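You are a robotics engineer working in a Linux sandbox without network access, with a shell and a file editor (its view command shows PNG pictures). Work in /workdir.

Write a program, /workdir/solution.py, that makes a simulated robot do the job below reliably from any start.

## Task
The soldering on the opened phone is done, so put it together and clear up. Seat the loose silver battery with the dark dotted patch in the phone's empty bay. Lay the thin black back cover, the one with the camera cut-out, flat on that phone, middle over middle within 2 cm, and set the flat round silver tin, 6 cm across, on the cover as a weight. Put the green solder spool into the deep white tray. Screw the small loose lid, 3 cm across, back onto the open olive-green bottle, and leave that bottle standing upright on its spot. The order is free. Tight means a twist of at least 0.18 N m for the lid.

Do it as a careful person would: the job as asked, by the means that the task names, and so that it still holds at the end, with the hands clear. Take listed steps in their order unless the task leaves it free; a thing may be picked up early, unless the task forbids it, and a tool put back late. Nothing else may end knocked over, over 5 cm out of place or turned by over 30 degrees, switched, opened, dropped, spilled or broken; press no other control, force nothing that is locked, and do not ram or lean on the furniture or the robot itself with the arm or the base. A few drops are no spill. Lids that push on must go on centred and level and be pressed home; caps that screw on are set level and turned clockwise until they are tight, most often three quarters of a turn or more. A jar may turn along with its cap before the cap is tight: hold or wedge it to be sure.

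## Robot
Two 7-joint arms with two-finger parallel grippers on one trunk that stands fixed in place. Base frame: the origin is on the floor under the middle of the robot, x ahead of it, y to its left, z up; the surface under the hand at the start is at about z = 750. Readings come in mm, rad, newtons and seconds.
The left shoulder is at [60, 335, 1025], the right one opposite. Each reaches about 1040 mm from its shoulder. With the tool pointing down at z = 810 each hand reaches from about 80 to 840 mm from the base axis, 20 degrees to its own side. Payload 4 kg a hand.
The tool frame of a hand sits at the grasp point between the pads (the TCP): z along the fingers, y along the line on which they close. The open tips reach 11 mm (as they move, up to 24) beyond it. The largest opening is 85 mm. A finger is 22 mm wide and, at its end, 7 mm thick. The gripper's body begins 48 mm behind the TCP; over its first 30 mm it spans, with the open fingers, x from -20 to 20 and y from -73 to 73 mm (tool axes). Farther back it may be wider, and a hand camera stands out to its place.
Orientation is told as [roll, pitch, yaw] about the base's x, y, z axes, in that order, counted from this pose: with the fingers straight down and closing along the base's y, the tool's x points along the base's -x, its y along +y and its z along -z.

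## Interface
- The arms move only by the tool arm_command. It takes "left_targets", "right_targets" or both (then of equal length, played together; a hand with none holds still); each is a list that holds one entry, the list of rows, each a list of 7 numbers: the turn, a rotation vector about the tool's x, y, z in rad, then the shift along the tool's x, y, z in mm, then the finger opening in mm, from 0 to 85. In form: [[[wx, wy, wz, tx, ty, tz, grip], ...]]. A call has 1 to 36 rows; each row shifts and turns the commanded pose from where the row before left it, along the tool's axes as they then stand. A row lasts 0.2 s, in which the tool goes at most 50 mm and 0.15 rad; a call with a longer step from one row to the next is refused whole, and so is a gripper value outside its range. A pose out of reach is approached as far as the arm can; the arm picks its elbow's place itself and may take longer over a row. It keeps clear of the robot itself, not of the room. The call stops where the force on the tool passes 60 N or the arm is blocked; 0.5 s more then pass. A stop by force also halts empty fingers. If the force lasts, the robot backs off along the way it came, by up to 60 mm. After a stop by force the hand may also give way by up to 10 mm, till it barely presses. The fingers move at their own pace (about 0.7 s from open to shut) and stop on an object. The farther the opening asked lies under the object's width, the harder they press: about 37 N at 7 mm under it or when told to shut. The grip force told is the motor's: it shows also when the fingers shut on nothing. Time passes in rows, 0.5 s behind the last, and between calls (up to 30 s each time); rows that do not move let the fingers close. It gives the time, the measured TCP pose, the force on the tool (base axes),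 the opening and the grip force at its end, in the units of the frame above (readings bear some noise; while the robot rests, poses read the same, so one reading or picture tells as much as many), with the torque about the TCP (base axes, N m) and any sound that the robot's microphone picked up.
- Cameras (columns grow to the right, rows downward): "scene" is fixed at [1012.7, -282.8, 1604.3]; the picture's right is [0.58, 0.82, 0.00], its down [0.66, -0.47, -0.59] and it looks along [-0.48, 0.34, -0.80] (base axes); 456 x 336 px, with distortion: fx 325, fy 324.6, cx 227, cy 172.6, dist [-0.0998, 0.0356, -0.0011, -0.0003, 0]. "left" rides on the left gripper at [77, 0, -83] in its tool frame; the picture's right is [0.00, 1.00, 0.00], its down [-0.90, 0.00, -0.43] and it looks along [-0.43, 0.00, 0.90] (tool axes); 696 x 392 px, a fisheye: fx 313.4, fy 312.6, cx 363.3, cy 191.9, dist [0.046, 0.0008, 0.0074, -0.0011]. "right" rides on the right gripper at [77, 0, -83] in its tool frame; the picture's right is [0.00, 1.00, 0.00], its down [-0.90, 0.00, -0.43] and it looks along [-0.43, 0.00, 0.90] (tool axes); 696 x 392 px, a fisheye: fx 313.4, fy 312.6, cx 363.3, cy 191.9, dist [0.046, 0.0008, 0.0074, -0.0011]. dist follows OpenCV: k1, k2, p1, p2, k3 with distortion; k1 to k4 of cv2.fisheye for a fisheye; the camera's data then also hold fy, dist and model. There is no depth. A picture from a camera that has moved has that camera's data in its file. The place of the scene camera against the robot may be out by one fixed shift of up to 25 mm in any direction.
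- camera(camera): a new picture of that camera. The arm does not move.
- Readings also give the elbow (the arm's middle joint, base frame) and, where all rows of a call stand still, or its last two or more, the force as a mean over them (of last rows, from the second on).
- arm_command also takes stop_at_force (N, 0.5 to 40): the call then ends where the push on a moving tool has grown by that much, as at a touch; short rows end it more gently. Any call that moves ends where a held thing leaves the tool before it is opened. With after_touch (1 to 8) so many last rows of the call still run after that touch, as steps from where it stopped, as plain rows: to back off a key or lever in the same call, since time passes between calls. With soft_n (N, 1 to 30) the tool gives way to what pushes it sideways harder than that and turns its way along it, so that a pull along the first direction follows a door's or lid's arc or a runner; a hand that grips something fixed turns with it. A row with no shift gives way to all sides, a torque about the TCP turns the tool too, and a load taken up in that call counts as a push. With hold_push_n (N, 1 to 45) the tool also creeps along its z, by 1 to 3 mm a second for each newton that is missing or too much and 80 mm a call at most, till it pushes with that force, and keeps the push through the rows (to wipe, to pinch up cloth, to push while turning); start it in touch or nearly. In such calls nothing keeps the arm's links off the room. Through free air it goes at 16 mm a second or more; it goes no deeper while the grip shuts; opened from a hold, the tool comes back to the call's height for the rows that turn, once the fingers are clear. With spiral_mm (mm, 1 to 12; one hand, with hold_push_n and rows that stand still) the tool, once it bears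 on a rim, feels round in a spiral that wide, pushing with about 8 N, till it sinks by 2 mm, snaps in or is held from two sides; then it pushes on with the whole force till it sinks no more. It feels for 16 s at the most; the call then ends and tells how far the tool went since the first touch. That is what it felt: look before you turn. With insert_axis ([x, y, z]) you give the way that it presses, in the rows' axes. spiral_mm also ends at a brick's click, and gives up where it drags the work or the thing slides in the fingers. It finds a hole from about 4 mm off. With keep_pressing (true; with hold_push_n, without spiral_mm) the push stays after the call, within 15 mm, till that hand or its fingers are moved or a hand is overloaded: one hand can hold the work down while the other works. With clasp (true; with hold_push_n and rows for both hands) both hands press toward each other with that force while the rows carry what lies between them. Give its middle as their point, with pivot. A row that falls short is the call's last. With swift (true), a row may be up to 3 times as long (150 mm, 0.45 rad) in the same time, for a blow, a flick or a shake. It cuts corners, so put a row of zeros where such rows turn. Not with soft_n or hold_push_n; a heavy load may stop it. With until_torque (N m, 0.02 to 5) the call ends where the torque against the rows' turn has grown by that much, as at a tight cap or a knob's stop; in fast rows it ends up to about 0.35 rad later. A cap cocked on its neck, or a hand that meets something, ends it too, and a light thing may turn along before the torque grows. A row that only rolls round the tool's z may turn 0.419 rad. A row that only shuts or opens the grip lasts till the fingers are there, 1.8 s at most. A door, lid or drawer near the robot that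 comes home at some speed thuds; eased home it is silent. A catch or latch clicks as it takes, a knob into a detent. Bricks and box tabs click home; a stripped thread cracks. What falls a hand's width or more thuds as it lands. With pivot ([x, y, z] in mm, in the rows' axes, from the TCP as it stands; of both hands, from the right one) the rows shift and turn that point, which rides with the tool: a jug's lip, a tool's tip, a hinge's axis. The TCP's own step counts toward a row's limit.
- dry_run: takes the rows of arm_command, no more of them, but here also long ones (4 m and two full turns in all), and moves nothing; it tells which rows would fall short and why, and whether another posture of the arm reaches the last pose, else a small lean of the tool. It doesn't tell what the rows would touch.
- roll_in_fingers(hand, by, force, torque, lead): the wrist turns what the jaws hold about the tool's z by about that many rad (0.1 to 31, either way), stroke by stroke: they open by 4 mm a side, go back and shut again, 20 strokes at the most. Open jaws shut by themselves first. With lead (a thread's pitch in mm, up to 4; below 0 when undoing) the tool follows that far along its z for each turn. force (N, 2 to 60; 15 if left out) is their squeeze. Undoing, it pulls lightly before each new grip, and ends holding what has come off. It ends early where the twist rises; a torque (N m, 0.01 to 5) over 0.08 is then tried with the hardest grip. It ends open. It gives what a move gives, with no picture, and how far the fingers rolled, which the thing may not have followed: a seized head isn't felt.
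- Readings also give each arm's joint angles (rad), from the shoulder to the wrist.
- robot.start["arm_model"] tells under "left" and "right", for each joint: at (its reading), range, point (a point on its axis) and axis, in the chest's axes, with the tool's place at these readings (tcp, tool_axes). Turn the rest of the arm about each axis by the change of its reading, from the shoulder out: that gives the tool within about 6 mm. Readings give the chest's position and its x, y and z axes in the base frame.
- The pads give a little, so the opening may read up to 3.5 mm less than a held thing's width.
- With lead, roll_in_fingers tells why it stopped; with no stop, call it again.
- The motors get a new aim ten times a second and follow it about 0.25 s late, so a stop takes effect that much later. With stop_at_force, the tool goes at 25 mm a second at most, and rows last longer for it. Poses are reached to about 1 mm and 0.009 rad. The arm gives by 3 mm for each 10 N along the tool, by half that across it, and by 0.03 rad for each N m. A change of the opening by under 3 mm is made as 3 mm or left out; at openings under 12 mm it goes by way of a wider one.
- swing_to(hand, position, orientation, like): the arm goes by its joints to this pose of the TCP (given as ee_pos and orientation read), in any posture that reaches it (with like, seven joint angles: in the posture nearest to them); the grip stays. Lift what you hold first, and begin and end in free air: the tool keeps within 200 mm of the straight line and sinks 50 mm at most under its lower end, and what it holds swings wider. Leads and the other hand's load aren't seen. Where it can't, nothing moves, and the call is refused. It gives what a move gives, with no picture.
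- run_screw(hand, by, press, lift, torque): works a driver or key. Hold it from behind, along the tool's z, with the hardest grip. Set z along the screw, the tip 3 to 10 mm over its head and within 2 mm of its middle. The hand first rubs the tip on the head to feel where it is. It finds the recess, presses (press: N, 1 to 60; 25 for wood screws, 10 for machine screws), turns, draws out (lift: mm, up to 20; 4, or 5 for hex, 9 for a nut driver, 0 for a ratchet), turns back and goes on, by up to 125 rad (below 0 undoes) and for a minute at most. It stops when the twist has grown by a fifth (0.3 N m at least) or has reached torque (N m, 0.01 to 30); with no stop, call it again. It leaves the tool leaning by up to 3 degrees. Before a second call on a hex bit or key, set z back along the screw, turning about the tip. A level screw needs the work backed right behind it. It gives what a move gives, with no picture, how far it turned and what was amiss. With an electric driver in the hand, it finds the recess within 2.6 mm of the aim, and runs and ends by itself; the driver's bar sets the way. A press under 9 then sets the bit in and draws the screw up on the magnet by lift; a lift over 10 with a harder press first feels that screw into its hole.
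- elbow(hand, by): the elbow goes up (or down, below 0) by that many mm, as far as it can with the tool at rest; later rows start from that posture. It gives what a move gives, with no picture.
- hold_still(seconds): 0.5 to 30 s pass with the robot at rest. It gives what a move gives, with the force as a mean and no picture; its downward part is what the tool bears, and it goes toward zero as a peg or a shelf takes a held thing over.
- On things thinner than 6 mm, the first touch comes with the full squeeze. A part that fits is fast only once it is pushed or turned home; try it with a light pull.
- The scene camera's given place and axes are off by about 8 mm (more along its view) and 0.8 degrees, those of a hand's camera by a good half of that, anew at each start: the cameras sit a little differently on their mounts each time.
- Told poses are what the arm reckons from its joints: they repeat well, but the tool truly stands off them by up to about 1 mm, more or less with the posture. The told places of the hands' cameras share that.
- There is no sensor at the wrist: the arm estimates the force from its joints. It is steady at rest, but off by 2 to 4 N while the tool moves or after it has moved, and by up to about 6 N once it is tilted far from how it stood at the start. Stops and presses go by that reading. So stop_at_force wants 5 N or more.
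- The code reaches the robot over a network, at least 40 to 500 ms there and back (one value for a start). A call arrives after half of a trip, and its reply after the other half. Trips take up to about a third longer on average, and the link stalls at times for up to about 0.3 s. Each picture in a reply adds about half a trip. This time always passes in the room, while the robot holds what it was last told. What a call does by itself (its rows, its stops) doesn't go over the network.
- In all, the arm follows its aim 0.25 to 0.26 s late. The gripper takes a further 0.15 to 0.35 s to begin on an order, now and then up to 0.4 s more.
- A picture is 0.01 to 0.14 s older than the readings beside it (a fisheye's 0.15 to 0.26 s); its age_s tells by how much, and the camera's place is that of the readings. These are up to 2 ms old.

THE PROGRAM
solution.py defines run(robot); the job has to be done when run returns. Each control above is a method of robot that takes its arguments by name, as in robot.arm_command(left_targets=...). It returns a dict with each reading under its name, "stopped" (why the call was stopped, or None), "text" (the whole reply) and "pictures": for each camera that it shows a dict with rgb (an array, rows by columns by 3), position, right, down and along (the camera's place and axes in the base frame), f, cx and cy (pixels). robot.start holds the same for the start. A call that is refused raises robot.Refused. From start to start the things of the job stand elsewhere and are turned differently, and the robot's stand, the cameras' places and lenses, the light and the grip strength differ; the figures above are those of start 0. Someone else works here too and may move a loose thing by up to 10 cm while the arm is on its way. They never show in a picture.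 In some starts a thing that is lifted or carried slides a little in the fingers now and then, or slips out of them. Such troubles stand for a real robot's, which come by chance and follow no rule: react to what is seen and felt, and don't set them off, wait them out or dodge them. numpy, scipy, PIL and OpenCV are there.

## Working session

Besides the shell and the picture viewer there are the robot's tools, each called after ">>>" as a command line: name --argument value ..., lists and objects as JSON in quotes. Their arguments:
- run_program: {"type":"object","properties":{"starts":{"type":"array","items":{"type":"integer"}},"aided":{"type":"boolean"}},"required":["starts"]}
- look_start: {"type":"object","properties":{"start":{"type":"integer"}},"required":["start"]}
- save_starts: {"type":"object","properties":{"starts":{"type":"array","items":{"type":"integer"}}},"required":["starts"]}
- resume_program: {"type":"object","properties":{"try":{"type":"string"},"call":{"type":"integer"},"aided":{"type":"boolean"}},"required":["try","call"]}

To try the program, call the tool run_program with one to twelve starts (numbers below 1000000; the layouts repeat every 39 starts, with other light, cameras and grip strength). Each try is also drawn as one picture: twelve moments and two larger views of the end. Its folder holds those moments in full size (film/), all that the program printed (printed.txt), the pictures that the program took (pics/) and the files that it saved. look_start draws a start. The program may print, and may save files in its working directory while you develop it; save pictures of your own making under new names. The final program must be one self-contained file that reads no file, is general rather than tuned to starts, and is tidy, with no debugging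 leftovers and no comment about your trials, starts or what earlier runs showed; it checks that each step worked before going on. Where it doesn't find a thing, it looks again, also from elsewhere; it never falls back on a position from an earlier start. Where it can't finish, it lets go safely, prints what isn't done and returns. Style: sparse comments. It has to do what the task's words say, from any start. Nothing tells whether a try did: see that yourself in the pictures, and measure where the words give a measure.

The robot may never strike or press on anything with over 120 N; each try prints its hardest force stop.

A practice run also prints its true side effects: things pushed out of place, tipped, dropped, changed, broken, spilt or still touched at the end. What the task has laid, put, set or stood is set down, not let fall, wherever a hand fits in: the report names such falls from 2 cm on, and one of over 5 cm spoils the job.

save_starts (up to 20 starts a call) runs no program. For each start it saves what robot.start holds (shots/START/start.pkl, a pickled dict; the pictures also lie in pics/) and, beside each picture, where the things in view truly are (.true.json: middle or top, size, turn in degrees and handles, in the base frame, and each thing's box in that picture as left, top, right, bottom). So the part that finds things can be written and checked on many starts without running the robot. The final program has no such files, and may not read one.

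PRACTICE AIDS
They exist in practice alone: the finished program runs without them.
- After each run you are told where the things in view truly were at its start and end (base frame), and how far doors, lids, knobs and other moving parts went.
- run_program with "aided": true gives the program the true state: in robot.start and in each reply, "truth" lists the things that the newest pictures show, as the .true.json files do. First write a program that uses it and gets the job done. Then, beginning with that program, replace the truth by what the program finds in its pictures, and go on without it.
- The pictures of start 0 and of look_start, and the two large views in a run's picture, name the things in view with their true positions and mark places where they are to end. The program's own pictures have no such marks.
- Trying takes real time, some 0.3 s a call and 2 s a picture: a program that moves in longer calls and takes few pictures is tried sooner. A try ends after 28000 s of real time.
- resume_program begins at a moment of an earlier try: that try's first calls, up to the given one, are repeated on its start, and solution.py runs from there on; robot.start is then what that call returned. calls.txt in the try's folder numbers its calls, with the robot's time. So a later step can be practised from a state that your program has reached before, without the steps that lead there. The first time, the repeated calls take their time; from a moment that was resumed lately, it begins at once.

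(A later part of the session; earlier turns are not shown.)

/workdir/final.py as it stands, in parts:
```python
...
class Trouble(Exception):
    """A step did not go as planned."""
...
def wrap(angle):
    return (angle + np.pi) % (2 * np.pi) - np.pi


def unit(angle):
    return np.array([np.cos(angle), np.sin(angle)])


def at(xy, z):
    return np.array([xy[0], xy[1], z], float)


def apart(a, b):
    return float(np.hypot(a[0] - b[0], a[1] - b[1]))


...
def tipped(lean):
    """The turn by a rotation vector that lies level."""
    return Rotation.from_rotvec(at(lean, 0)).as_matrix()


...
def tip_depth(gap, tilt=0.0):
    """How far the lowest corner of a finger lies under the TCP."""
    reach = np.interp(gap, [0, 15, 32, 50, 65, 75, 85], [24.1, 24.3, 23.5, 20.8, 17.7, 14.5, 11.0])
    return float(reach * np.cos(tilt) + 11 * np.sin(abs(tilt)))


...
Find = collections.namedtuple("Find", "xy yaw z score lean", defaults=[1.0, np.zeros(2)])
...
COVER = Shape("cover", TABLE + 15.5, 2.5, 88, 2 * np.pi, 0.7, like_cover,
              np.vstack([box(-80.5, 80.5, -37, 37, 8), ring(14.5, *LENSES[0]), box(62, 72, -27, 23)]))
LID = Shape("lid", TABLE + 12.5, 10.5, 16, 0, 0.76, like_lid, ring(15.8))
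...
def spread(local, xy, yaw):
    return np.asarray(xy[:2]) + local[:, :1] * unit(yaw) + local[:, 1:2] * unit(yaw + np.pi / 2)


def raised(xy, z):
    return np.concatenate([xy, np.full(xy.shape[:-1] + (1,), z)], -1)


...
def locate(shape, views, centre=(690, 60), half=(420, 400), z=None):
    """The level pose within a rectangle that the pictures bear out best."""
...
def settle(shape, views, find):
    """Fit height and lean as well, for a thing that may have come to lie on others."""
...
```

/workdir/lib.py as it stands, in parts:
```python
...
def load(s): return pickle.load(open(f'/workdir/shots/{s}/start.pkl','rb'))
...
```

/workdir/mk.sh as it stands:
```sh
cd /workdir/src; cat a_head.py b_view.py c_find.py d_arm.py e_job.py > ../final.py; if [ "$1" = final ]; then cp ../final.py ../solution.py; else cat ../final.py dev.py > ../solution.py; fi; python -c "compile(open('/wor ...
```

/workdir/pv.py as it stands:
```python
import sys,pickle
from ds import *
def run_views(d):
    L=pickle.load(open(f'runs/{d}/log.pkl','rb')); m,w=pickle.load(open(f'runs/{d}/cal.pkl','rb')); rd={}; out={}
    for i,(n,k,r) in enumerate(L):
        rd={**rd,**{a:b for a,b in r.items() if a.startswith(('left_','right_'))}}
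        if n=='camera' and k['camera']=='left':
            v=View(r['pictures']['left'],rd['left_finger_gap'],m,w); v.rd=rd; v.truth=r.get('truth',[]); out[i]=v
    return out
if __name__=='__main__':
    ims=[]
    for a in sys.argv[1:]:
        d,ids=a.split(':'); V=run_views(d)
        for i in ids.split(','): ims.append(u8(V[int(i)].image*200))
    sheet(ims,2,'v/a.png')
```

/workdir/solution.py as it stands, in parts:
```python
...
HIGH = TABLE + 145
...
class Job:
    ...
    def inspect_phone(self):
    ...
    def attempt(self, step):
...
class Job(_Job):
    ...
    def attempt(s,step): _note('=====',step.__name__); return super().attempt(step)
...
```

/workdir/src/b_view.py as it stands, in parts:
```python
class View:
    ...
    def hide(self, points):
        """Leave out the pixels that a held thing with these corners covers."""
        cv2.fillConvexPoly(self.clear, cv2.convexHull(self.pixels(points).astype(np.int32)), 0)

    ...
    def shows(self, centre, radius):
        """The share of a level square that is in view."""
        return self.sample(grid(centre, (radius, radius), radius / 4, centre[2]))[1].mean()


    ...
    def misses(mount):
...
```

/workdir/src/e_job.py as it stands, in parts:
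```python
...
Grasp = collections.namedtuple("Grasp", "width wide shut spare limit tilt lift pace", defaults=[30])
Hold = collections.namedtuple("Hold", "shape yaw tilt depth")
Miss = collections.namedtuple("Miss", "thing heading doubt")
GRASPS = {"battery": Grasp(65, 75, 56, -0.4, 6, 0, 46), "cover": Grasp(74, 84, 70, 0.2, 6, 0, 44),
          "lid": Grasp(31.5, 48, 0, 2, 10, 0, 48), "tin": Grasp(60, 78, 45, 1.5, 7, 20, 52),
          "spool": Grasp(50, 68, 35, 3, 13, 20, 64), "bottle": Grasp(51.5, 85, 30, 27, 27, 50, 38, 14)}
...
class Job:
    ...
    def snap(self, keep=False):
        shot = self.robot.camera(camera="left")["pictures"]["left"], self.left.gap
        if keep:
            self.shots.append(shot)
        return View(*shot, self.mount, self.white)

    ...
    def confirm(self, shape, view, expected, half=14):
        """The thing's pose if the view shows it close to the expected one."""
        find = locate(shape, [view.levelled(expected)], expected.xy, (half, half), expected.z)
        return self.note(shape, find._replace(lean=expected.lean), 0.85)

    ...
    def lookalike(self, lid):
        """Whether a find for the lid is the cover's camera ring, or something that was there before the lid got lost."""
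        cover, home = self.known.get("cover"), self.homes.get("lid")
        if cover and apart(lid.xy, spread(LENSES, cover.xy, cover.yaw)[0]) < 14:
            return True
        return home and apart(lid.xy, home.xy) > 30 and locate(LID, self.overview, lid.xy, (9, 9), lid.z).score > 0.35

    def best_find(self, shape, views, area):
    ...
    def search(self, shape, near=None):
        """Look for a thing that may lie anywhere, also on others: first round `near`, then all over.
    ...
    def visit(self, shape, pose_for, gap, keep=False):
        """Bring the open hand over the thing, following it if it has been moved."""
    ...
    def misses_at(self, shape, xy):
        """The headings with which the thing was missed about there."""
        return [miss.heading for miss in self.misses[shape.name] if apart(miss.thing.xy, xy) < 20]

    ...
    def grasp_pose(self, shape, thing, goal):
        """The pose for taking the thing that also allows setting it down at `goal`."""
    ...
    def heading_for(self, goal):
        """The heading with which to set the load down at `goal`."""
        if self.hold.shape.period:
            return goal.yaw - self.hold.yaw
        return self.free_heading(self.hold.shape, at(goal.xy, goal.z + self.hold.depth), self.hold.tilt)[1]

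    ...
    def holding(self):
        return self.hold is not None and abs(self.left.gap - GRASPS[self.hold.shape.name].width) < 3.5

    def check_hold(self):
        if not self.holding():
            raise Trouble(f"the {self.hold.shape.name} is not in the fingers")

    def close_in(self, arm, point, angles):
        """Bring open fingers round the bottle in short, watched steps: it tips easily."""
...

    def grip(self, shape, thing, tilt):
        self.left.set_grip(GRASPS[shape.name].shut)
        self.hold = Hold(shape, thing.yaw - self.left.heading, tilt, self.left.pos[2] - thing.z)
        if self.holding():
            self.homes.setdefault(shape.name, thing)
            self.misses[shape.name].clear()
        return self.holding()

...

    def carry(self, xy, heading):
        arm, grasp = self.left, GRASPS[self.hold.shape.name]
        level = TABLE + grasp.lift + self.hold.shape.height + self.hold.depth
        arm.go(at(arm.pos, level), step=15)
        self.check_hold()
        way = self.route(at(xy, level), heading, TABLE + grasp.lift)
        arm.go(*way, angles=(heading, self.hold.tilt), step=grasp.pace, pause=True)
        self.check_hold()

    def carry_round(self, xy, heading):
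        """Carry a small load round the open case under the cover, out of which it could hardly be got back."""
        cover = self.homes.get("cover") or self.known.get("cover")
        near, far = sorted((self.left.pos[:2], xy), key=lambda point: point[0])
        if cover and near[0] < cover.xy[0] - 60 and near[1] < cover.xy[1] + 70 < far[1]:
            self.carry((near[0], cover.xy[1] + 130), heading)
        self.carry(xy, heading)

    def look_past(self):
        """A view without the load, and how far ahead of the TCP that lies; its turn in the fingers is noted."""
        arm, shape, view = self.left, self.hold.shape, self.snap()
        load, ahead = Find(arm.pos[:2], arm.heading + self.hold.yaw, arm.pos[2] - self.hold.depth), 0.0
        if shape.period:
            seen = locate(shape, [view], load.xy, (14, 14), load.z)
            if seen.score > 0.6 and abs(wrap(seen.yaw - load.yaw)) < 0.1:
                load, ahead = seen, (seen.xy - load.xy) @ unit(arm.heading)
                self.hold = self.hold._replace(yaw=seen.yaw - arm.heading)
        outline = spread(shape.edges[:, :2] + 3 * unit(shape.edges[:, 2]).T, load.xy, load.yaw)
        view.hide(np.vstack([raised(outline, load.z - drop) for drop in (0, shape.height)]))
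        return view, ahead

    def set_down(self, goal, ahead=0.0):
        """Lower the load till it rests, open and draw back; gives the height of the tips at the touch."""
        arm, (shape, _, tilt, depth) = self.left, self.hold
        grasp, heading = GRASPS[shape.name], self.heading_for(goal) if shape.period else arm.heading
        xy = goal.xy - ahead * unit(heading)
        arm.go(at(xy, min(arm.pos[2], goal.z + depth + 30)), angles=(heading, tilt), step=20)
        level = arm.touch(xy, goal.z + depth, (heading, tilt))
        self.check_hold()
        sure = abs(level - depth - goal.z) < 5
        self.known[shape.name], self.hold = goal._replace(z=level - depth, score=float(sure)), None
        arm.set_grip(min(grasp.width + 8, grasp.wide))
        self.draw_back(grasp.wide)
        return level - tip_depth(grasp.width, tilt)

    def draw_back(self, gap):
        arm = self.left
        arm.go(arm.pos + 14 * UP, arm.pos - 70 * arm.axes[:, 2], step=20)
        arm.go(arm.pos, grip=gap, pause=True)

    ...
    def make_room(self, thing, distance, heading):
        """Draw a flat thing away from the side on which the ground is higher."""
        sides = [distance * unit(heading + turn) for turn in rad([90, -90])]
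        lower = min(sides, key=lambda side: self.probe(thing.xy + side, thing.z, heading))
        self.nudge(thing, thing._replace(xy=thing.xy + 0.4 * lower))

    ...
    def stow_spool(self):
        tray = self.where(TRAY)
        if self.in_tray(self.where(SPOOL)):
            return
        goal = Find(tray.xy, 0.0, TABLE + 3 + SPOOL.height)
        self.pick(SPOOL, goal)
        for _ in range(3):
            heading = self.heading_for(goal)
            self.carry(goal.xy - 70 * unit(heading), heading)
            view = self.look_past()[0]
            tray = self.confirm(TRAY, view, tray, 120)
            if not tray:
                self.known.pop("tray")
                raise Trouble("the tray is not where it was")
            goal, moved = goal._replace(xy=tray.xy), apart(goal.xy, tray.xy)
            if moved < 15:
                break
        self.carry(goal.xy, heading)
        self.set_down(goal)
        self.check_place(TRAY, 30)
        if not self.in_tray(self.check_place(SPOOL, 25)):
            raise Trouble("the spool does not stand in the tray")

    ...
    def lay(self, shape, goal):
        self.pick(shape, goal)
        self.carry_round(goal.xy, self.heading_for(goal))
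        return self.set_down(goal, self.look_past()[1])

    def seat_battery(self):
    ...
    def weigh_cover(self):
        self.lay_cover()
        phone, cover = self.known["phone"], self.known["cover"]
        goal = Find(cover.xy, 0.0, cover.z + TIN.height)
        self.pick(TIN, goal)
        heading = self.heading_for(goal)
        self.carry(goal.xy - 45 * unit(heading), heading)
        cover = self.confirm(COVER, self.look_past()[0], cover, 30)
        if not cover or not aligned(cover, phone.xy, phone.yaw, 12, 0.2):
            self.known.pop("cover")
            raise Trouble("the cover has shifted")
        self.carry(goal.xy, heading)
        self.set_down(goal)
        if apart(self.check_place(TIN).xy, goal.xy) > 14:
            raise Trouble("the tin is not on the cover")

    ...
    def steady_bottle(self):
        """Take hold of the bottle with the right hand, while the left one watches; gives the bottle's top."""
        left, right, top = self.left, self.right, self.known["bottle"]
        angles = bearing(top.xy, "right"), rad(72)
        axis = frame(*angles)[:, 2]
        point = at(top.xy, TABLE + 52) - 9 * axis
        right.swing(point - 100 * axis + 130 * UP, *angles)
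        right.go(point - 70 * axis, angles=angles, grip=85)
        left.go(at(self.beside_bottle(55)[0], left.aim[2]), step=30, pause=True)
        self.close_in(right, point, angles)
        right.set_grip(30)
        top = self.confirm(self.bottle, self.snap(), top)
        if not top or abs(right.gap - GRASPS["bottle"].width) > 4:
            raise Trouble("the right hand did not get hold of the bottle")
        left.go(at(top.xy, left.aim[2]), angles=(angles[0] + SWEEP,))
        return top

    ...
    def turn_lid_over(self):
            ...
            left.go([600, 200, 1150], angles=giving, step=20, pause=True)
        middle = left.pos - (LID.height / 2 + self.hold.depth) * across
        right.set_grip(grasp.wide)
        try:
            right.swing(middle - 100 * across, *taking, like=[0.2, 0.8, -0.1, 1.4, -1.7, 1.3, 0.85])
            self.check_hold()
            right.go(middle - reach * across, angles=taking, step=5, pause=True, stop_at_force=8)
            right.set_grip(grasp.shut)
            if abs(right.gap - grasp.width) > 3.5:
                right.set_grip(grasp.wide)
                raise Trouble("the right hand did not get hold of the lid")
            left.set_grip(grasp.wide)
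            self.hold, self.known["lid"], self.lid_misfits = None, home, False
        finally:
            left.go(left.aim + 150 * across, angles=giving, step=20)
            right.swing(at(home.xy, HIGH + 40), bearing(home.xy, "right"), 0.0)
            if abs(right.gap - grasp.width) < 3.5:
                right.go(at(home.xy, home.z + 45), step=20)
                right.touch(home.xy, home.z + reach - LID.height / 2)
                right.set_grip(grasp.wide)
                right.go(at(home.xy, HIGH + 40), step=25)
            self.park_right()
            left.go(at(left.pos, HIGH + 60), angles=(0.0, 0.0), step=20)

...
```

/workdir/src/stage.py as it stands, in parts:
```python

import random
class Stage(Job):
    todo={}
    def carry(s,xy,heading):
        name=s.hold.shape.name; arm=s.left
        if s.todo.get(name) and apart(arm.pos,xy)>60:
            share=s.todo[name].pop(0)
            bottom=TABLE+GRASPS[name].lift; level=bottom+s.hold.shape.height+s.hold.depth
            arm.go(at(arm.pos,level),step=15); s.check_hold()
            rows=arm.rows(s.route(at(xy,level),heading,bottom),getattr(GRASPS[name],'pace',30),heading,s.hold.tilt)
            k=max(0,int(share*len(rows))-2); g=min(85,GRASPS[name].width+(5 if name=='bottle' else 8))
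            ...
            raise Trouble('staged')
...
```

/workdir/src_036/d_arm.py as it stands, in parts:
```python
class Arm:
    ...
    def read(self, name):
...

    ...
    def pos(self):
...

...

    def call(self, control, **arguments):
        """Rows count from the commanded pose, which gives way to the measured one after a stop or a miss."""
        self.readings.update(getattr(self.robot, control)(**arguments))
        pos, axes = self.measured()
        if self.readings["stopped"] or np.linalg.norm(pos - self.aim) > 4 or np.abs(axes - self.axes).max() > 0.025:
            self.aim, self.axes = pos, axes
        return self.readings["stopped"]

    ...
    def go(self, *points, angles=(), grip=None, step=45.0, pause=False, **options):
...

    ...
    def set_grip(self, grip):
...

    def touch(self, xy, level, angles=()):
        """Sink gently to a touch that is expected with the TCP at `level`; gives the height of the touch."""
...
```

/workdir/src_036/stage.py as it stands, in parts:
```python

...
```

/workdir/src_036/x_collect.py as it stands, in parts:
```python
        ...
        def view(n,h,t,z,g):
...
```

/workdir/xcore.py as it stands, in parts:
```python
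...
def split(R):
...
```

```bash
cd /workdir && awk '/===== close_bottle/{f=1} f{print}' runs/038_start112/trace.txt | grep -v "go<fly\|draw_back\|LOC lid [26]" | cut -c1-150 | head -90
```

```text
===== close_bottle
120   pic ['look_round', 'work_spot']
123   pic ['look_round', 'work_spot']
126   pic ['visit', 'pick']
     LOC bottle 1 0.99 [710.4 116.2] 0.0 z833.0  err [1.4 0.2] 0.0 ztrue [750.0, 833.0] tilt 0 
127   pic ['close_in', 'pick']
     LOC bottle 1 0.98 [710.4 116.2] 0.0 z833.0  err [1.4 0.2] 0.0 ztrue [750.0, 833.0] tilt 0 
128 t238 l go<close_in<pick [676.3, 127.3, 828.2] F [-3.5, -1.1, 0.4] g 84.8 q    
129   pic ['close_in', 'pick']
     LOC bottle 1 0.98 [710.3 116.2] 0.0 z833.0  err [1.3 0.2] 0.0 ztrue [750.0, 833.0] tilt 0 
130 t240 l go<close_in<pick [693.1, 121.6, 814.0] F [-2.3, -1.1, 0.3] g 84.8 q    
131   pic ['close_in', 'pick']
     LOC bottle 1 0.99 [710.  116.2] 0.0 z833.0  err [1.  0.2] 0.0 ztrue [750.0, 833.0] tilt 0 
132 t243 l go<close_in<pick [710.0, 116.4, 798.9] F [-2.6, -1.2, 0.3] g 84.8 q    
133 t244 l set_grip<grip<pick [709.7, 116.3, 798.8] F [-2.4, -1.9, 0.5] g 50.4 q    
134 t245 l go<carry<move_bottle [709.2, 116.9, 837.5] F [-3.0, -1.7, -2.1] g 50.4 q    
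135 t248 l go<carry<move_bottle [701.8, 230.4, 837.6] F [-3.0, -1.1, -2.1] g 50.4 q    
136 t249 l go<set_down<move_bottle [701.7, 230.0, 829.2] F [-2.9, -1.0, -1.1] g 50.4 q    
137 t253 l touch<set_down<move_bottle [702.7, 230.4, 798.9] F [-2.4, -1.7, 0.1] g 50.4 q  stopped in row 15 (left hand): the force on the tool changed
138 t254 l set_grip<set_down<move_bottle [701.6, 230.1, 798.9] F [-1.4, -1.4, -0.3] g 59.6 q    
141   pic ['check_place', 'move_bottle']
     LOC bottle 1 0.93 [702.8 230.7] 0.0 z833.1  err [1.8 0.7] 0.0 ztrue [750.0, 833.0] tilt 0 
145   pic ['visit', 'pick']
     LOC lid 1 0.98 [410.4 100. ] 0.0 z762.5  err [0.4 0. ] 0.0 ztrue [752.0, 763.0] tilt 0 
146 t265 l go<pick<start_lid [409.0, 101.5, 812.1] F [-2.3, 0.9, -0.5] g 48.4 q    
147 t268 l touch<pick<start_lid [408.9, 101.4, 775.4] F [-1.5, -1.4, 1.1] g 48.4 q  stopped in row 14 (left hand): the force on the tool changed by as
148 t269 l go<pick<start_lid [410.1, 100.1, 779.9] F [-2.3, -1.5, -1.4] g 48.4 q    
149 t271 l set_grip<grip<pick [410.2, 100.0, 779.6] F [-2.3, -1.5, -1.4] g 31.1 q    
150 t272 l go<carry<carry_round [410.4, 99.8, 826.0] F [-2.2, -0.1, -0.6] g 31.1 q    
151 t274 l go<carry<carry_round [410.6, 183.4, 825.1] F [-1.8, 0.2, -0.5] g 31.1 q    
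152 t275 l go<carry<carry_round [410.6, 183.3, 825.3] F [-2.0, 0.1, -0.6] g 31.1 q    
153 t277 l go<carry<carry_round [575.2, 251.5, 824.7] F [-1.7, -1.1, -1.5] g 31.1 q    
154 t279 l go<start_lid<close_bottle [604.3, 343.1, 893.2] F [-2.9, -0.1, -0.9] g 31.1 q    
155 t283 r swing<steady_bottle<start_lid [624.4, 162.2, 965.2] F [2.4, 0.4, -0.3] g 30.4 q [0.7, 0.8, -0.0, 1.8, -0.0, -0.7, 0.0]   
156 t285 r go<steady_bottle<start_lid [646.6, 181.5, 826.5] F [2.1, 0.3, 0.1] g 85.1 q    
157 t287 l go<steady_bottle<start_lid [666.8, 271.3, 894.4] F [-1.7, -0.9, -0.9] g 31.1 q    
158   pic ['close_in', 'steady_bottle']
     LOC bottle 1 0.00 [688.1 218.3] 0.0 z833.1  err [-42.9 -61.7] 0.0 ztrue [750.0, 833.0] tilt 0 LOW
!!!!! let_go the bottle has been moved
159 t288 l go<release_bottle<let_go [667.7, 270.6, 904.0] F [-1.5, 0.1, -1.2] g 31.1 q    
160 t289 l go<release_bottle<let_go [604.1, 342.9, 903.4] F [-1.6, -0.6, -1.1] g 31.1 q    
161 t290 r set_grip<release_bottle<let_go [646.4, 181.8, 826.9] F [2.4, 0.0, 0.1] g 85.1 q    
162 t293 r go<release_bottle<let_go [592.7, 133.7, 980.2] F [0.2, -0.2, -2.7] g 85.1 q    
163 t297 r swing<park_right<release_bottle [730.0, -190.5, 1240.6] F [2.6, 0.5, -0.7] g 85.1 q [0.2, 0.2, -0.1, 1.5, 0.0, 0.3, -0.0]   
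164 t299 l go<carry<let_go [604.9, 343.1, 824.9] F [-0.7, -0.2, -1.6] g 31.1 q    
165 t301 l go<carry<let_go [507.2, 220.4, 825.7] F [-2.2, -1.8, 0.0] g 0.0 q  stopped in row 6 (left hand): the held thing left the tool; the comman  
166 t302 l set_grip<let_go<let_go [507.2, 220.6, 825.3] F [-1.7, -0.8, -0.4] g 47.5 q    
171   pic ['look_round', 'search']
174   pic ['look_round', 'search']
     SET lid 2 0.93 [539.1 263.2] 0.0 z760.5  err [1.1 0.2] 0.0 ztrue [752.0, 763.0] tilt 0 
     SET lid 2 0.80 [638.7  52.4] 0.0 z769.9  err [ 100.7 -210.6] 0.0 ztrue [752.0, 763.0] tilt 0 LOW
     SET lid 2 0.84 [633.8  54.2] 0.0 z778.3  err [  95.8 -208.8] 0.0 ztrue [752.0, 763.0] tilt 0 
     SET lid 2 0.87 [643.4  54.7] 0.0 z771.9  err [ 105.4 -208.3] 0.0 ztrue [752.0, 763.0] tilt 0 
     SET lid 2 0.80 [638.7  52.4] 0.0 z769.9  err [ 100.7 -210.6] 0.0 ztrue [752.0, 763.0] tilt 0 LOW
     SET lid 2 0.84 [633.8  54.2] 0.0 z778.3  err [  95.8 -208.8] 0.0 ztrue [752.0, 763.0] tilt 0 
     SET lid 2 0.52 [469.1 367.4] 0.0 z765.8  err [-68.9 104.4] 0.0 ztrue [752.0, 763.0] tilt 0 LOW
     SET lid 2 0.44 [586.5 119.9] 0.0 z758.8  err [  48.5 -143.1] 0.0 ztrue [752.0, 763.0] tilt 0 LOW
     SET lid 2 0.51 [539.6 130.2] 0.0 z895.5  err [   1.6 -132.8] 0.0 ztrue [752.0, 763.0] tilt 0 LOW
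     SET lid 2 0.46 [584.1 119.9] 0.0 z767.4  err [  46.1 -143.1] 0.0 ztrue [752.0, 763.0] tilt 0 LOW
     SET lid 2 0.44 [586.5 119.9] 0.0 z758.8  err [  48.5 -143.1] 0.0 ztrue [752.0, 763.0] tilt 0 LOW
     SET lid 2 0.51 [539.6 130.2] 0.0 z895.5  err [   1.6 -132.8] 0.0 ztrue [752.0, 763.0] tilt 0 LOW
177   pic ['survey', 'search']
180   pic ['survey', 'search']
183   pic ['survey', 'search']
186   pic ['survey', 'search']
189   pic ['survey', 'search']
192   pic ['survey', 'search']
     SET lid 6 0.92 [538.9 262.9] 0.0 z761.7  err [ 0.9 -0.1] 0.0 ztrue [752.0, 763.0] tilt 0 
     SET lid 6 0.92 [402.3  20.2] 0.0 z758.6  err [-135.7 -242.8] 0.0 ztrue [752.0, 763.0] tilt 0 
     SET lid 6 0.92 [402.2  20.2] 0.0 z758.6  err [-135.8 -242.8] 0.0 ztrue [752.0, 763.0] tilt 0 
     SET lid 6 0.92 [538.9 262.9] 0.0 z761.7  err [ 0.9 -0.1] 0.0 ztrue [752.0, 763.0] tilt 0 
     SET lid 6 0.91 [538.9 263.1] 0.0 z761.3  err [0.9 0.1] 0.0 ztrue [752.0, 763.0] tilt 0 
     SET lid 6 0.91 [538.9 263.1] 0.0 z761.3  err [0.9 0.1] 0.0 ztrue [752.0, 763.0] tilt 0 
     SET lid 6 0.79 [630.3 -32.9] 0.0 z763.0  err [  92.3 -295.9] 0.0 ztrue [752.0, 763.0] tilt 0 LOW
     SET lid 6 0.87 [645.4  53.8] 0.0 z768.7  err [ 107.4 -209.2] 0.0 ztrue [752.0, 763.0] tilt 0 
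     SET lid 6 0.72 [ 613.7 -112.9] 0.0 z780.3  err [  75.7 -375.9] 0.0 ztrue [752.0, 763.0] tilt 0 LOW
     SET lid 6 0.79 [630.3 -32.9] 0.0 z763.0  err [  92.3 -295.9] 0.0 ztrue [752.0, 763.0] tilt 0 LOW
     SET lid 6 0.72 [ 613.7 -112.9] 0.0 z780.4  err [  75.7 -375.9] 0.0 ztrue [752.0, 763.0] tilt 0 LOW
     SET lid 6 0.72 [ 613.7 -112.9] 0.0 z780.3  err [  75.7 -375.9] 0.0 ztrue [752.0, 763.0] tilt 0 LOW
195   pic ['survey', 'search']
198   pic ['survey', 'search']
201   pic ['survey', 'search']
204   pic ['survey', 'search']
207   pic ['survey', 'search']
210   pic ['survey', 'search']
     SET lid 6 0.93 [538.8 262.5] 0.0 z761.8  err [ 0.8 -0.5] 0.0 ztrue [752.0, 763.0] tilt 0 
     SET lid 6 0.93 [538.8 262.5] 0.0 z761.8  err [ 0.8 -0.5] 0.0 ztrue [752.0, 763.0] tilt 0 
     SET lid 6 0.93 [538.8 262.5] 0.0 z761.9  err [ 0.8 -0.5] 0.0 ztrue [752.0, 763.0] tilt 0 
     SET lid 6 0.72 [ 609.1 -112.4] 0.0 z759.3  err [  71.1 -375.4] 0.0 ztrue [752.0, 763.0] tilt 0 LOW
     SET lid 6 0.66 [339.3 -14.8] 0.0 z761.1  err [-198.7 -277.8] 0.0 ztrue [752.0, 763.0] tilt 0 LOW
```

```bash
cd /workdir && cat > t19.py <<'E'
from pv import *
EDGE=LID._replace(looks=lambda look:[1.0])
rng=np.random.default_rng(0); A=[];B=[]
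for d in ['038_start112','038_start115','038_start116','038_start118','034_start26','034_start28','034_start32','034_start37','037_start108']:
    V=run_views(d); vs=list(V.values()); ov=vs[:6]; lid=locate(LID,ov)
    L=pickle.load(open(f'runs/{d}/log.pkl','rb')); T={}
    for n,k,r in L:
        for t in r.get('truth',[]): T.setdefault(t['name'],t)
    out=[]
    for n in ('desolder wick reel','rosin pot','cap of the black glue tube','small cooling fan'):
        if n not in T: continue
        best=None
        for i in range(6,len(vs)-1):
            vv=vs[i:i+2]
            if min(v.position[2] for v in vv)<960 or max(v.shows(at(T[n]['centre'],765),20) for v in vv)<.9: continue
            for z in (761,769,777):
                f=locate(LID,vv,T[n]['centre'][:2],(14,14),z)
                if f.score>.5:
                    f=settle(LID,vv,f)
                    if f.score>.68:
                        A.append((n,f.score,locate(LID,ov,f.xy,(9,9),f.z).score,locate(EDGE,ov,f.xy,(4,4),f.z).score))
    for i in range(60):
        xy=lid.xy+rng.uniform([-40,30],[260,260])
        if apart(xy,lid.xy)>30: B.append((locate(LID,ov,xy,(9,9),761.5).score,locate(EDGE,ov,xy,(4,4),761.5).score))
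    if d=='038_start112': print('case',locate(LID,ov,(539,263),(9,9),761).score,locate(EDGE,ov,(539,263),(4,4),761).score)
for n in set(a[0] for a in A):
    x=np.array([a[1:] for a in A if a[0]==n]); print(n,len(x),np.round(np.percentile(x,[0,5,50,100],axis=0).T,2).tolist())
print(np.round(np.percentile(B,[50,75,90,95,98,100],axis=0).T,2))
E
timeout 550 python t19.py
```

```text
case 0.3574442523714166 0.3760430756232137
cap of the black glue tube 40 [[0.69, 0.7, 0.72, 0.78], [0.42, 0.43, 0.48, 0.67], [0.46, 0.47, 0.55, 0.67]]
desolder wick reel 544 [[0.68, 0.74, 0.8, 0.99], [0.07, 0.42, 0.65, 0.84], [0.36, 0.58, 0.8, 0.88]]
rosin pot 88 [[0.68, 0.7, 0.81, 0.95], [0.0, 0.44, 0.61, 0.82], [0.69, 0.88, 0.93, 0.95]]
[[0.09 0.24 0.36 0.42 0.47 0.6 ]
 [0.24 0.31 0.4  0.46 0.53 0.63]]
```

```bash
cd /workdir && awk '/===== stow_spool/{f=1} /===== lay_cover/{f=0} f{print}' runs/038_start115/trace.txt | grep -v "go<fly\|draw_back\|pic \[\|LOC [a-z]* [26]\|LOC phone\|go<pick\|go<touch\|go<probe" | awk '/SET/{c++; if(c%3!=2) next} {print}' | cut -c1-140 | head -100; python slide.py runs/038* | cut -c1-600
```

```text
===== stow_spool
     LOC spool 1 0.99 [473.7 239.8] 0.0 z778.0  err [-1.3  0.8] 0.0 ztrue [752.0, 778.0] tilt 0 
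25 t54 l touch<pick<stow_spool [474.6, 240.0, 792.2] F [0.5, 0.2, -0.2] g 68.5 q  stopped in row 11 (left hand): the force on the tool chang
27 t57 l touch<pick<stow_spool [473.1, 240.2, 780.9] F [1.2, 0.2, -0.9] g 68.5 q  stopped in row 6 (left hand): the force on the tool change
29 t60 l touch<pick<stow_spool [473.9, 240.3, 771.4] F [0.5, 1.6, 2.1] g 68.5 q  stopped in row 9 (left hand): the force on the tool changed
31 t63 l set_grip<grip<pick [473.3, 239.0, 778.8] F [1.2, 0.6, 1.4] g 35.5 q    
32 t65 l set_grip<pick<stow_spool [473.3, 239.0, 778.7] F [0.5, 1.6, 0.8] g 68.5 q    
     SET spool 2 0.99 [468.4 272.7] 0.0 z776.9  err [-0.6  0.7] 0.0 ztrue [752.0, 778.0] tilt 0 
!!!!! let_go the fingers did not get round the spool
42 t81 l set_grip<let_go<let_go [452.6, 334.7, 926.0] F [-0.1, -0.2, -0.1] g 85.1 q    
     LOC spool 1 0.99 [467.4 273.1] 0.0 z776.9  err [-1.6  1.1] 0.0 ztrue [752.0, 778.0] tilt 0 
47 t90 l touch<pick<stow_spool [467.7, 272.5, 773.0] F [1.7, 0.0, 2.5] g 68.5 q  stopped in row 18 (left hand): the force on the tool change
49 t92 l set_grip<grip<pick [467.0, 273.4, 780.0] F [0.6, 0.1, 1.3] g 48.8 q    
50 t94 l go<carry<stow_spool [466.5, 273.7, 843.0] F [0.9, 0.4, -1.3] g 48.8 q    
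51 t98 l go<carry<stow_spool [668.1, -91.9, 844.6] F [0.7, -0.6, 0.0] g 48.8 q    
     LOC tray 1 0.90 [ 724.4 -132.2] 90.0 z782.0  err [-4.6  0.8] 180.0 ztrue [750.0, 782.0] tilt 0 
53 t100 l go<carry<stow_spool [669.5, -91.0, 844.8] F [0.8, -0.9, -0.5] g 48.8 q    
54 t102 l go<carry<stow_spool [725.7, -131.7, 844.4] F [0.8, -0.1, -1.2] g 48.8 q    
55 t103 l go<set_down<stow_spool [725.5, -130.7, 813.7] F [0.9, -0.2, -0.6] g 48.8 q    
56 t105 l touch<set_down<stow_spool [725.9, -131.3, 794.2] F [0.7, -0.8, 0.9] g 48.8 q  stopped in row 8 (left hand): the force on the tool 
58 t108 l touch<set_down<stow_spool [724.8, -131.9, 794.0] F [0.4, 1.3, 2.0] g 48.8 q  stopped in row 4 (left hand): the force on the tool c
59 t109 l set_grip<set_down<stow_spool [724.7, -131.9, 793.9] F [0.3, 1.3, 1.6] g 57.6 q    
     LOC tray 1 0.94 [ 724.4 -132.8] 90.0 z782.0  err [-4.6  0.2] 180.0 ztrue [750.0, 782.0] tilt 0 
     SET spool 2 0.97 [ 725.1 -131.1] 0.0 z779.2  err [-0.9 -0.1] 0.0 ztrue [754.0, 780.0] tilt 0 
===== seat_battery
     LOC battery 1 0.99 [570.2 260.4] 16.3 z756.0  err [-0.8  0.4] 0.3 ztrue [752.0, 756.0] tilt 0 
78 t141 l touch<pick<lay [567.6, 259.2, 766.6] F [0.6, 1.4, 2.8] g 75.2 q  stopped in row 15 (left hand): the force on the tool changed by a
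80 t144 l set_grip<grip<pick [571.1, 261.0, 769.9] F [-0.1, 0.3, 2.5] g 64.8 q    
81 t146 l go<carry<carry_round [571.4, 261.3, 814.2] F [1.7, -0.4, -1.2] g 64.8 q    
82 t149 l go<carry<carry_round [448.1, 239.9, 813.5] F [1.0, -0.4, -0.2] g 54.1 q  stopped in row 13 (left hand): the held thing left the to
!!!!! let_go the left arm did not get there (stopped in row 13 (left hand): the held thing left the tool; the commanded pose is now the meas
83 t150 l set_grip<let_go<let_go [448.0, 239.8, 813.5] F [1.4, 0.0, 0.4] g 75.5 q    
     SET battery 2 0.97 [468.4 245.4] -58.6 z755.9  err [-0.6  0.4] 0.4 ztrue [752.0, 759.0] tilt 2 
     LOC battery 1 0.99 [467.8 245.8] -58.7 z755.9  err [-1.2  0.8] 0.3 ztrue [752.0, 759.0] tilt 2 
101 t181 l touch<pick<lay [468.1, 246.0, 766.4] F [1.6, 0.3, 2.4] g 75.2 q  stopped in row 15 (left hand): the force on the tool changed by 
103 t184 l set_grip<grip<pick [467.3, 245.7, 770.0] F [-0.6, -0.1, 3.1] g 64.8 q    
104 t186 l go<carry<carry_round [467.0, 245.0, 814.8] F [0.5, 0.0, 0.4] g 64.8 q    
105 t187 l go<carry<carry_round [464.2, 244.8, 814.3] F [0.9, 0.1, 0.8] g 56.8 q  stopped in row 1 (left hand): the held thing left the tool
!!!!! let_go the left arm did not get there (stopped in row 1 (left hand): the held thing left the tool; the commanded pose is now the measu
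106 t188 l set_grip<let_go<let_go [464.2, 244.7, 814.5] F [0.8, 0.1, 0.8] g 75.5 q    
     SET battery 2 0.97 [466.4 244.8] -57.0 z756.4  err [-0.6  0.8] -0.0 ztrue [752.0, 759.0] tilt 2 
     LOC battery 1 0.99 [465.8 245.2] -57.3 z756.4  err [-1.2  1.2] -0.3 ztrue [752.0, 759.0] tilt 2 
123 t216 l touch<pick<lay [466.1, 245.1, 766.6] F [0.6, 0.7, 5.8] g 75.2 q  stopped in row 16 (left hand): the force on the tool changed by 
125 t219 l set_grip<grip<pick [465.6, 245.0, 769.8] F [0.0, 0.5, 2.6] g 64.8 q    
126 t220 l go<carry<carry_round [465.7, 245.4, 813.5] F [-0.1, 0.0, 0.3] g 64.8 q    
127 t222 l go<carry<carry_round [423.3, 235.5, 813.0] F [0.2, -0.3, -0.5] g 64.8 q    
128 t223 l go<carry<carry_round [423.2, 235.5, 812.9] F [0.2, -0.5, -0.4] g 64.8 q    
129 t225 l go<carry<carry_round [423.7, 10.8, 812.4] F [0.4, 0.3, 0.8] g 55.7 q  stopped in row 8 (left hand): the held thing left the tool;
!!!!! let_go the left arm did not get there (stopped in row 8 (left hand): the held thing left the tool; the commanded pose is now the measu
130 t227 l set_grip<let_go<let_go [423.5, 10.8, 812.6] F [-0.6, 0.2, 0.5] g 74.9 q    
     SET battery 2 0.97 [434.4  46.7] -90.8 z762.1  err [-0.6  0.7] 0.2 ztrue [759.0, 764.0] tilt 1 
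     LOC battery 1 0.97 [434.2  46.4] -90.6 z762.1  err [-0.8  0.4] 0.4 ztrue [759.0, 764.0] tilt 1 
148 t258 l touch<pick<lay [435.2, 46.5, 777.3] F [-0.3, -0.2, 3.6] g 75.5 q  stopped in row 13 (left hand): the force on the tool changed by
150 t261 l touch<pick<lay [433.7, 46.2, 777.7] F [-1.2, -0.3, 2.1] g 75.2 q  stopped in row 4 (left hand): the force on the tool changed by 
152 t263 l set_grip<grip<pick [434.5, 45.5, 783.3] F [-0.5, 0.8, 7.1] g 55.7 q    
153 t265 l set_grip<pick<lay [434.4, 45.5, 782.8] F [0.0, -0.3, 1.1] g 75.2 q    
     SET battery 2 0.97 [438.9  45.5] -90.7 z761.8  err [-1.1  0.5] 0.3 ztrue [759.0, 764.0] tilt 1 
!!!!! let_go the fingers did not get round the battery
163 t282 l set_grip<let_go<let_go [456.0, 142.1, 924.7] F [0.7, -0.7, 0.0] g 85.1 q    
     LOC battery 1 0.97 [438.9  46.1] -90.4 z761.8  err [-1.1  1.1] 0.6 ztrue [759.0, 764.0] tilt 1 
172 t294 l touch<pick<lay [438.6, 45.4, 776.1] F [-0.2, 0.4, 1.9] g 75.2 q  stopped in row 12 (left hand): the force on the tool changed by 
174 t297 l touch<pick<lay [439.1, 46.5, 776.5] F [1.2, 0.0, 2.0] g 75.2 q  stopped in row 5 (left hand): the force on the tool changed by as
176 t300 l set_grip<grip<pick [438.3, 45.8, 780.9] F [-0.9, 0.3, 3.5] g 56.8 q    
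177 t301 l set_grip<pick<lay [438.4, 45.7, 778.9] F [1.3, -1.2, 0.6] g 74.9 q    
     SET battery 2 0.97 [443.6  44.5] -88.8 z762.0  err [-0.4  0.5] 0.2 ztrue [759.0, 764.0] tilt 1 
!!!!! let_go the fingers did not get round the battery
187 t317 l set_grip<let_go<let_go [458.4, 141.5, 926.3] F [0.3, -1.0, -0.3] g 84.8 q    
     LOC battery 1 0.97 [443.6  45.4] -88.7 z761.9  err [-0.4  1.4] 0.3 ztrue [759.0, 764.0] tilt 1 
196 t330 l touch<pick<lay [443.6, 45.5, 780.2] F [-1.1, 0.2, 2.8] g 75.2 q  stopped in row 10 (left hand): the force on the tool changed by 
198 t332 l touch<pick<lay [443.7, 45.8, 780.9] F [-0.1, -0.2, 2.5] g 74.9 q  stopped in row 4 (left hand): the force on the tool changed by 
202 t340 l touch<probe<<lambda> [494.5, 46.6, 787.2] F [1.1, 0.0, 2.0] g 20.3 q  stopped in row 12 (left hand): the force on the tool change
204 t346 l touch<probe<<lambda> [391.9, 43.6, 783.3] F [-0.1, -0.9, 2.4] g 20.3 q  stopped in row 15 (left hand): the force on the tool chan
209 t355 l touch<probe<nudge [444.2, 45.8, 788.1] F [0.8, -0.2, 1.8] g 20.0 q  stopped in row 12 (left hand): the force on the tool changed 
210 t358 l go<nudge<make_room [424.8, 44.5, 787.5] F [4.5, -0.5, 7.1] g 20.8 q    
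212 t363 l touch<probe<nudge [421.8, 45.3, 788.0] F [-0.6, 1.8, 1.4] g 20.3 q  stopped in row 10 (left hand): the force on the tool changed 
214 t365 l touch<probe<nudge [423.7, 44.6, 787.8] F [0.4, -0.1, 1.1] g 20.3 q  stopped in row 5 (left hand): the force on the tool changed b
     SET battery 2 0.98 [426.9  42.4] -89.3 z762.5  err [-0.1  0.4] -0.3 ztrue [759.0, 764.0] tilt 1 
!!!!! let_go the fingers did not get round the battery
224 t381 l set_grip<let_go<let_go [462.6, 141.2, 925.7] F [0.5, 1.1, 0.9] g 85.1 q    
     LOC battery 1 0.98 [426.7  42.4] -89.4 z762.5  err [-0.3  0.4] -0.4 ztrue [759.0, 764.0] tilt 1 
233 t399 l touch<pick<lay [427.3, 43.3, 774.1] F [-0.9, 0.0, 2.7] g 75.2 q  stopped in row 15 (left hand): the force on the tool changed by 
235 t402 l set_grip<grip<pick [426.2, 41.6, 777.6] F [-0.6, 0.0, 3.1] g 64.8 q    
236 t403 l go<carry<carry_round [424.8, 40.7, 814.8] F [1.2, -0.2, -0.2] g 64.8 q    
237 t405 l go<carry<carry_round [422.0, -4.8, 814.2] F [0.3, -1.0, -0.8] g 64.8 q    
     LOC battery 1 0.98 [421.6  -4. ] -90.8 z799.1  err [-0.4  0. ] 0.2 ztrue [795.0, 801.0] tilt 1 
239 t406 l go<set_down<lay [422.1, -6.0, 807.2] F [0.7, 0.3, 0.5] g 64.8 q    
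240 t409 l touch<set_down<lay [422.7, -6.2, 778.3] F [-0.1, -0.4, 2.7] g 64.8 q  stopped in row 13 (left hand): the force on the tool change
241 t410 l set_grip<set_down<lay [422.7, -6.3, 778.3] F [-0.8, 0.1, 1.0] g 73.9 q    
     LOC battery 1 0.98 [422.3  -4.9] -89.6 z759.0  err [-0.7  0.1] 0.4 ztrue [755.0, 759.0] tilt 0 
246 t420 l touch<probe<nudge [421.7, -4.3, 783.1] F [1.1, -0.1, 1.7] g 20.0 q  stopped in row 13 (left hand): the force on the tool changed 
247 t421 l go<nudge<seat_battery [422.5, -5.1, 782.8] F [-1.0, 0.1, 8.7] g 20.0 q    
248 t425 l go<nudge<seat_battery [422.7, -4.8, 782.8] F [-2.1, 1.5, 8.9] g 20.0 q    
250 t430 l touch<probe<nudge [422.5, -4.3, 783.0] F [-0.1, -0.7, 1.3] g 20.0 q  stopped in row 13 (left hand): the force on the tool changed
     LOC battery 1 0.98 [422.7  -4.9] -89.1 z759.0  err [-1.3  0.1] -0.1 ztrue [755.0, 759.0] tilt 0 
runs/038_start108 solder spool@28 [-5.0, -1.0, 13.0]->[-6.0, -0.0, 20.0] tilt 0->2; solder spool@32 [-6.0, -0.0, 20.0]->[-8.0, -0.0, 21.0] tilt 2->2; phone battery@78 [0.0, -1.0, 17.0]->[-1.0, 0.0, 17.0] tilt 0->1; SLIP None@108(grip@None)
runs/038_start112 solder spool@29 [-7.0, 1.0, 12.0]->[-10.0, -0.0, 18.0] tilt 0->1; lid@151 [-0.0, 0.0, 21.0]->[-1.0, -0.0, 18.0] tilt 1->0; SLIP lid@165(grip@149); SLIP None@355(grip@None)
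runs/038_start114 lid@161 [1.0, 0.0, 22.0]->[1.0, -0.0, 21.0] tilt 1->7
runs/038_start115 solder spool@50 [-5.0, -0.0, 14.0]->[-8.0, 1.0, 24.0] tilt 0->5; SLIP None@82(grip@None); SLIP None@105(grip@None); SLIP None@129(grip@None); SLIP None@308(grip@None); flux bottle@415 [-5.0, 0.0, 7.0]->[-5.0, -0.0, 5.0] tilt 0->0
runs/038_start116 SLIP None@53(grip@None); SLIP None@120(grip@None); alcohol pad tin@138 [-5.0, 0.0, 15.0]->[-7.0, 0.0, 20.0] tilt 0->1; SLIP flux bottle@166(grip@164)
runs/038_start117 
runs/038_start118 SLIP None@53(grip@None); SLIP None@77(grip@None); SLIP None@99(grip@None); SLIP None@124(grip@None)
runs/038_start119 SLIP None@116(grip@None); SLIP None@134(grip@None); lid@179 [-1.0, 0.0, 20.0]->[-1.0, -0.0, 18.0] tilt 1->0
```

```bash
cd /workdir && python - <<'E'
import pickle,glob,numpy as np,collections
W={'battery':65,'cover':74,'lid':31.5,'tin':60,'spool':50,'bottle':51.5}
F=collections.defaultdict(list)
for f in sorted(glob.glob('runs/03[78]*/trace.txt')):
    L=pickle.load(open(f[:-9]+'log.pkl','rb'))
    for l in open(f):
        w=l.split()
        if len(w)>4 and w[2]=='l' and (w[3].startswith(('set_grip<grip','go<carry','touch<set_down','touch<start_lid','start_lid','send'))):
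            r=L[int(w[0])][2]; g=r['left_finger_gap']
            n=min(W,key=lambda k:abs(W[k]-g))
            if abs(W[n]-g)<4.5: F[n].append((round(g-W[n],1),r['left_gripper_force']))
for n,v in F.items():
    v=np.array(v); lo=v[v[:,1]<6]; hi=v[v[:,1]>=6]
    print(n,len(v),'held gap',hi[:,0].min(),hi[:,0].max(),'force',np.percentile(hi[:,1],[0,5,50,100]),'low',lo[:8].tolist())
E
```

```text
spool 147 held gap -1.2 0.4 force [27.2  27.6  34.05 43.2 ] low [[-4.4, 0.1]]
battery 132 held gap -0.4 0.3 force [21.4   22.535 30.4   42.7  ] low [[3.8, 0.1], [-0.2, 0.0], [-1.4, 1.8], [4.4, 0.1]]
cover 75 held gap -0.1 0.5 force [ 9.2   9.66 13.4  21.  ] low [[-3.6, 1.6], [-3.3, 2.6], [-3.6, 0.2], [-3.3, 2.1], [-3.9, 0.0], [-3.9, 1.0], [-3.0, 2.6], [-3.6, 0.1]]
tin 112 held gap -1.3 1.2 force [27.2 27.6 30.7 43.1] low [[-3.7, 2.2], [-3.7, 2.3], [-3.6, 0.1], [-3.7, 0.1], [-3.2, 0.0], [-3.2, 2.1], [-4.1, 0.0], [-4.1, 0.2]]
bottle 97 held gap -0.7 0.2 force [27.4   28.335 30.4   43.4  ] low [[2.6, 0.0], [2.5, 0.0], [2.9, 0.0], [2.5, 0.0], [2.5, 0.1], [2.6, 0.0], [4.2, 0.1], [4.2, 5.0]]
lid 157 held gap -0.4 0.9 force [ 6.  27.6 36.4 43.4] low [[-1.1, 0.7], [4.0, 0.5], [-1.1, 0.0]]
```

```bash
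cd /workdir && python - <<'E'
p='src/e_job.py'; s=open(p).read()
def rep(a,b,n=1):
    global s
    assert s.count(a)==n,(s.count(a),a)
    s=s.replace(a,b)
rep('"Hold", "shape yaw tilt depth")','"Hold", "shape yaw tilt depth ahead")')
rep('''        return home and apart(lid.xy, home.xy) > 30 and locate(LID, self.overview, lid.xy, (9, 9), lid.z).score > 0.35
''','''        earlier = locate(LID._replace(looks=lambda look: [1.0]), self.overview, lid.xy, (4, 4), lid.z)
        return home and apart(lid.xy, home.xy) > 30 and earlier.score > 0.6 * lid.score
''')
rep('''        return self.hold is not None and abs(self.left.gap - GRASPS[self.hold.shape.name].width) < 3.5
''','''        return self.hold is not None and self.left.spans(GRASPS[self.hold.shape.name].width)
''')
rep('''abs(right.gap - GRASPS["bottle"].width) > 4:''','''not right.spans(GRASPS["bottle"].width):''')
rep('''            if abs(right.gap - grasp.width) > 3.5:''','''            if not right.spans(grasp.width):''')
rep('''            if abs(right.gap - grasp.width) < 3.5:''','''            if right.spans(grasp.width):''')
a=s.index('    def grip(self, shape, thing, tilt):'); b=s.index('    def carry(self, xy, heading):')
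s=s[:a]+'''    def grip(self, shape, thing, tilt, top, ahead=0.0):
        """Shut the fingers on a thing whose top is at `top` between them and whose middle lies `ahead` of them."""
        self.left.set_grip(GRASPS[shape.name].shut)
        self.hold = Hold(shape, thing.yaw - self.left.heading, tilt, self.left.pos[2] - top, ahead)
        if self.holding():
            self.homes.setdefault(shape.name, thing)
            self.misses[shape.name].clear()
        return self.holding()

    def pick(self, shape, goal):
        """Take a thing that is to go to `goal`; for a low one the fingers first feel for the ground.

        A flat thing is tried in turn at its middle and at its higher end, and with the hand rolled either way."""
        arm, grasp = self.left, GRASPS[shape.name]
        thing, heading, tilt = self.visit(shape, lambda seen: self.grasp_pose(shape, seen, goal), grasp.wide)
        missed = len(self.misses_at(shape, thing.xy)) if shape.period else 0
        slant, slope = thing.lean @ unit(heading), thing.lean @ unit(heading - np.pi / 2)
        angles = heading, tilt + slope, slant * (abs(slant) > 0.1) + np.copysign(0.07, slant) * (0, 1, -1)[missed % 3]
        out = np.copysign(shape.edges[:, 0].max() - 22, slope) * ((missed + (abs(slope) > 0.05)) % 2)
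        top, rise = thing.z + out * slope, grasp.spare + tip_depth(grasp.width, tilt)
        xy = thing.xy + out * unit(heading) + (rise - shape.height) * tipped(thing.lean)[:2, 2]
        ground, depth = top - shape.height, tip_depth(arm.gap, tilt)
        if shape is self.bottle:
            self.close_in(arm, at(xy, ground + rise), angles)
            self.grip(shape, thing, tilt, top)
            return self.check_hold()
        arm.go(at(xy, top + depth + 30), angles=angles, step=20)
        felt = arm.touch(xy, ground + depth, angles) - depth
        blocked = felt > ground + grasp.limit
        if not blocked:
            for level in sorted({max(felt, ground - 2.5), max(felt, ground - 6)}, reverse=True):
                arm.go(at(xy, level + rise), angles=angles)
                if self.grip(shape, thing, tilt, max(top, felt + shape.height - 2.5), -out):
                    return
                arm.set_grip(grasp.wide)
        self.hold = None
        self.draw_back(85)
        self.misses[shape.name].append(Miss(thing, heading, not shape.period))
        if shape.period and (blocked or missed > 1):
            self.make_room(thing, grasp.width / 2 + 19, heading)
        self.search(shape, thing.xy)
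        raise Trouble(f"the fingers did not get round the {shape.name}")

'''+s[b:]
a=s.index('    def look_past(self):'); b=s.index('        arm.go(at(xy, min(arm.pos[2], goal.z + depth + 30))')
s=s[:a]+'''    def look_past(self):
        """A view without the load; where that sits in the fingers is noted."""
        arm, (shape, yaw, _, depth, ahead), view = self.left, self.hold, self.snap()
        load = Find(arm.pos[:2] + ahead * unit(arm.heading), arm.heading + yaw, arm.pos[2] - depth)
        if shape.period:
            seen = locate(shape, [view], load.xy, (14, 14), load.z)
            if seen.score > 0.6 and abs(wrap(seen.yaw - load.yaw)) < 0.1:
                load, ahead = seen, (seen.xy - arm.pos[:2]) @ unit(arm.heading)
                self.hold = self.hold._replace(yaw=seen.yaw - arm.heading, ahead=ahead)
        outline = spread(shape.edges[:, :2] + 3 * unit(shape.edges[:, 2]).T, load.xy, load.yaw)
        view.hide(np.vstack([raised(outline, load.z - drop) for drop in (0, shape.height)]))
        return view

    def set_down(self, goal):
        """Lower the load till it rests, open and draw back; gives the height of the tips at the touch."""
        arm, (shape, _, tilt, depth, ahead) = self.left, self.hold
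        grasp, heading = GRASPS[shape.name], self.heading_for(goal) if shape.period else arm.heading
        xy = goal.xy - ahead * unit(heading)
'''+s[b:]
rep("view = self.look_past()[0]","view = self.look_past()")
rep("self.confirm(COVER, self.look_past()[0], cover, 30)","self.confirm(COVER, self.look_past(), cover, 30)")
rep('''        self.carry_round(goal.xy, self.heading_for(goal))
        return self.set_down(goal, self.look_past()[1])
''','''        heading = self.heading_for(goal)
        self.carry_round(goal.xy - self.hold.ahead * unit(heading), heading)
        self.look_past()
        return self.set_down(goal)
''')
open(p,'w').write(s)
p='src/d_arm.py'; s=open(p).read()
rep('''    def call(self, control''','''    def spans(self, width):
        """Whether the fingers stand as on a thing of that width."""
        return -2.5 < self.gap - width < 3.5

    def call(self, control''')
open(p,'w').write(s)
E
sh mk.sh; grep -n "draw_back" src/e_job.py | head -3; sed -n '/def draw_back/,/def check_place/p' src/e_job.py
```

```text
1298 ../final.py
345:        self.draw_back(85)
393:        self.draw_back(grasp.wide)
396:    def draw_back(self, gap):
    def draw_back(self, gap):
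        arm = self.left
        arm.go(arm.pos + 14 * UP, arm.pos - 70 * arm.axes[:, 2], step=20)
        arm.go(arm.pos, grip=gap, pause=True)

    def check_place(self, shape, half=14):
```

```bash
cd /workdir && cat > src/exp.py <<'E'
def _real_run(robot):
    job=Job(robot); job.left.set_grip(85); job.left.go(at(job.left.pos,HIGH+40)); job.attempt(job.prepare)
    job.inspect_phone(); job.search(COVER,np.array([514.,80]))
    print(job.attempt(job.lay_cover))
E
sh mk.sh; cat src/stage.py src/exp.py >> solution.py
```

```text
1298 ../final.py
```

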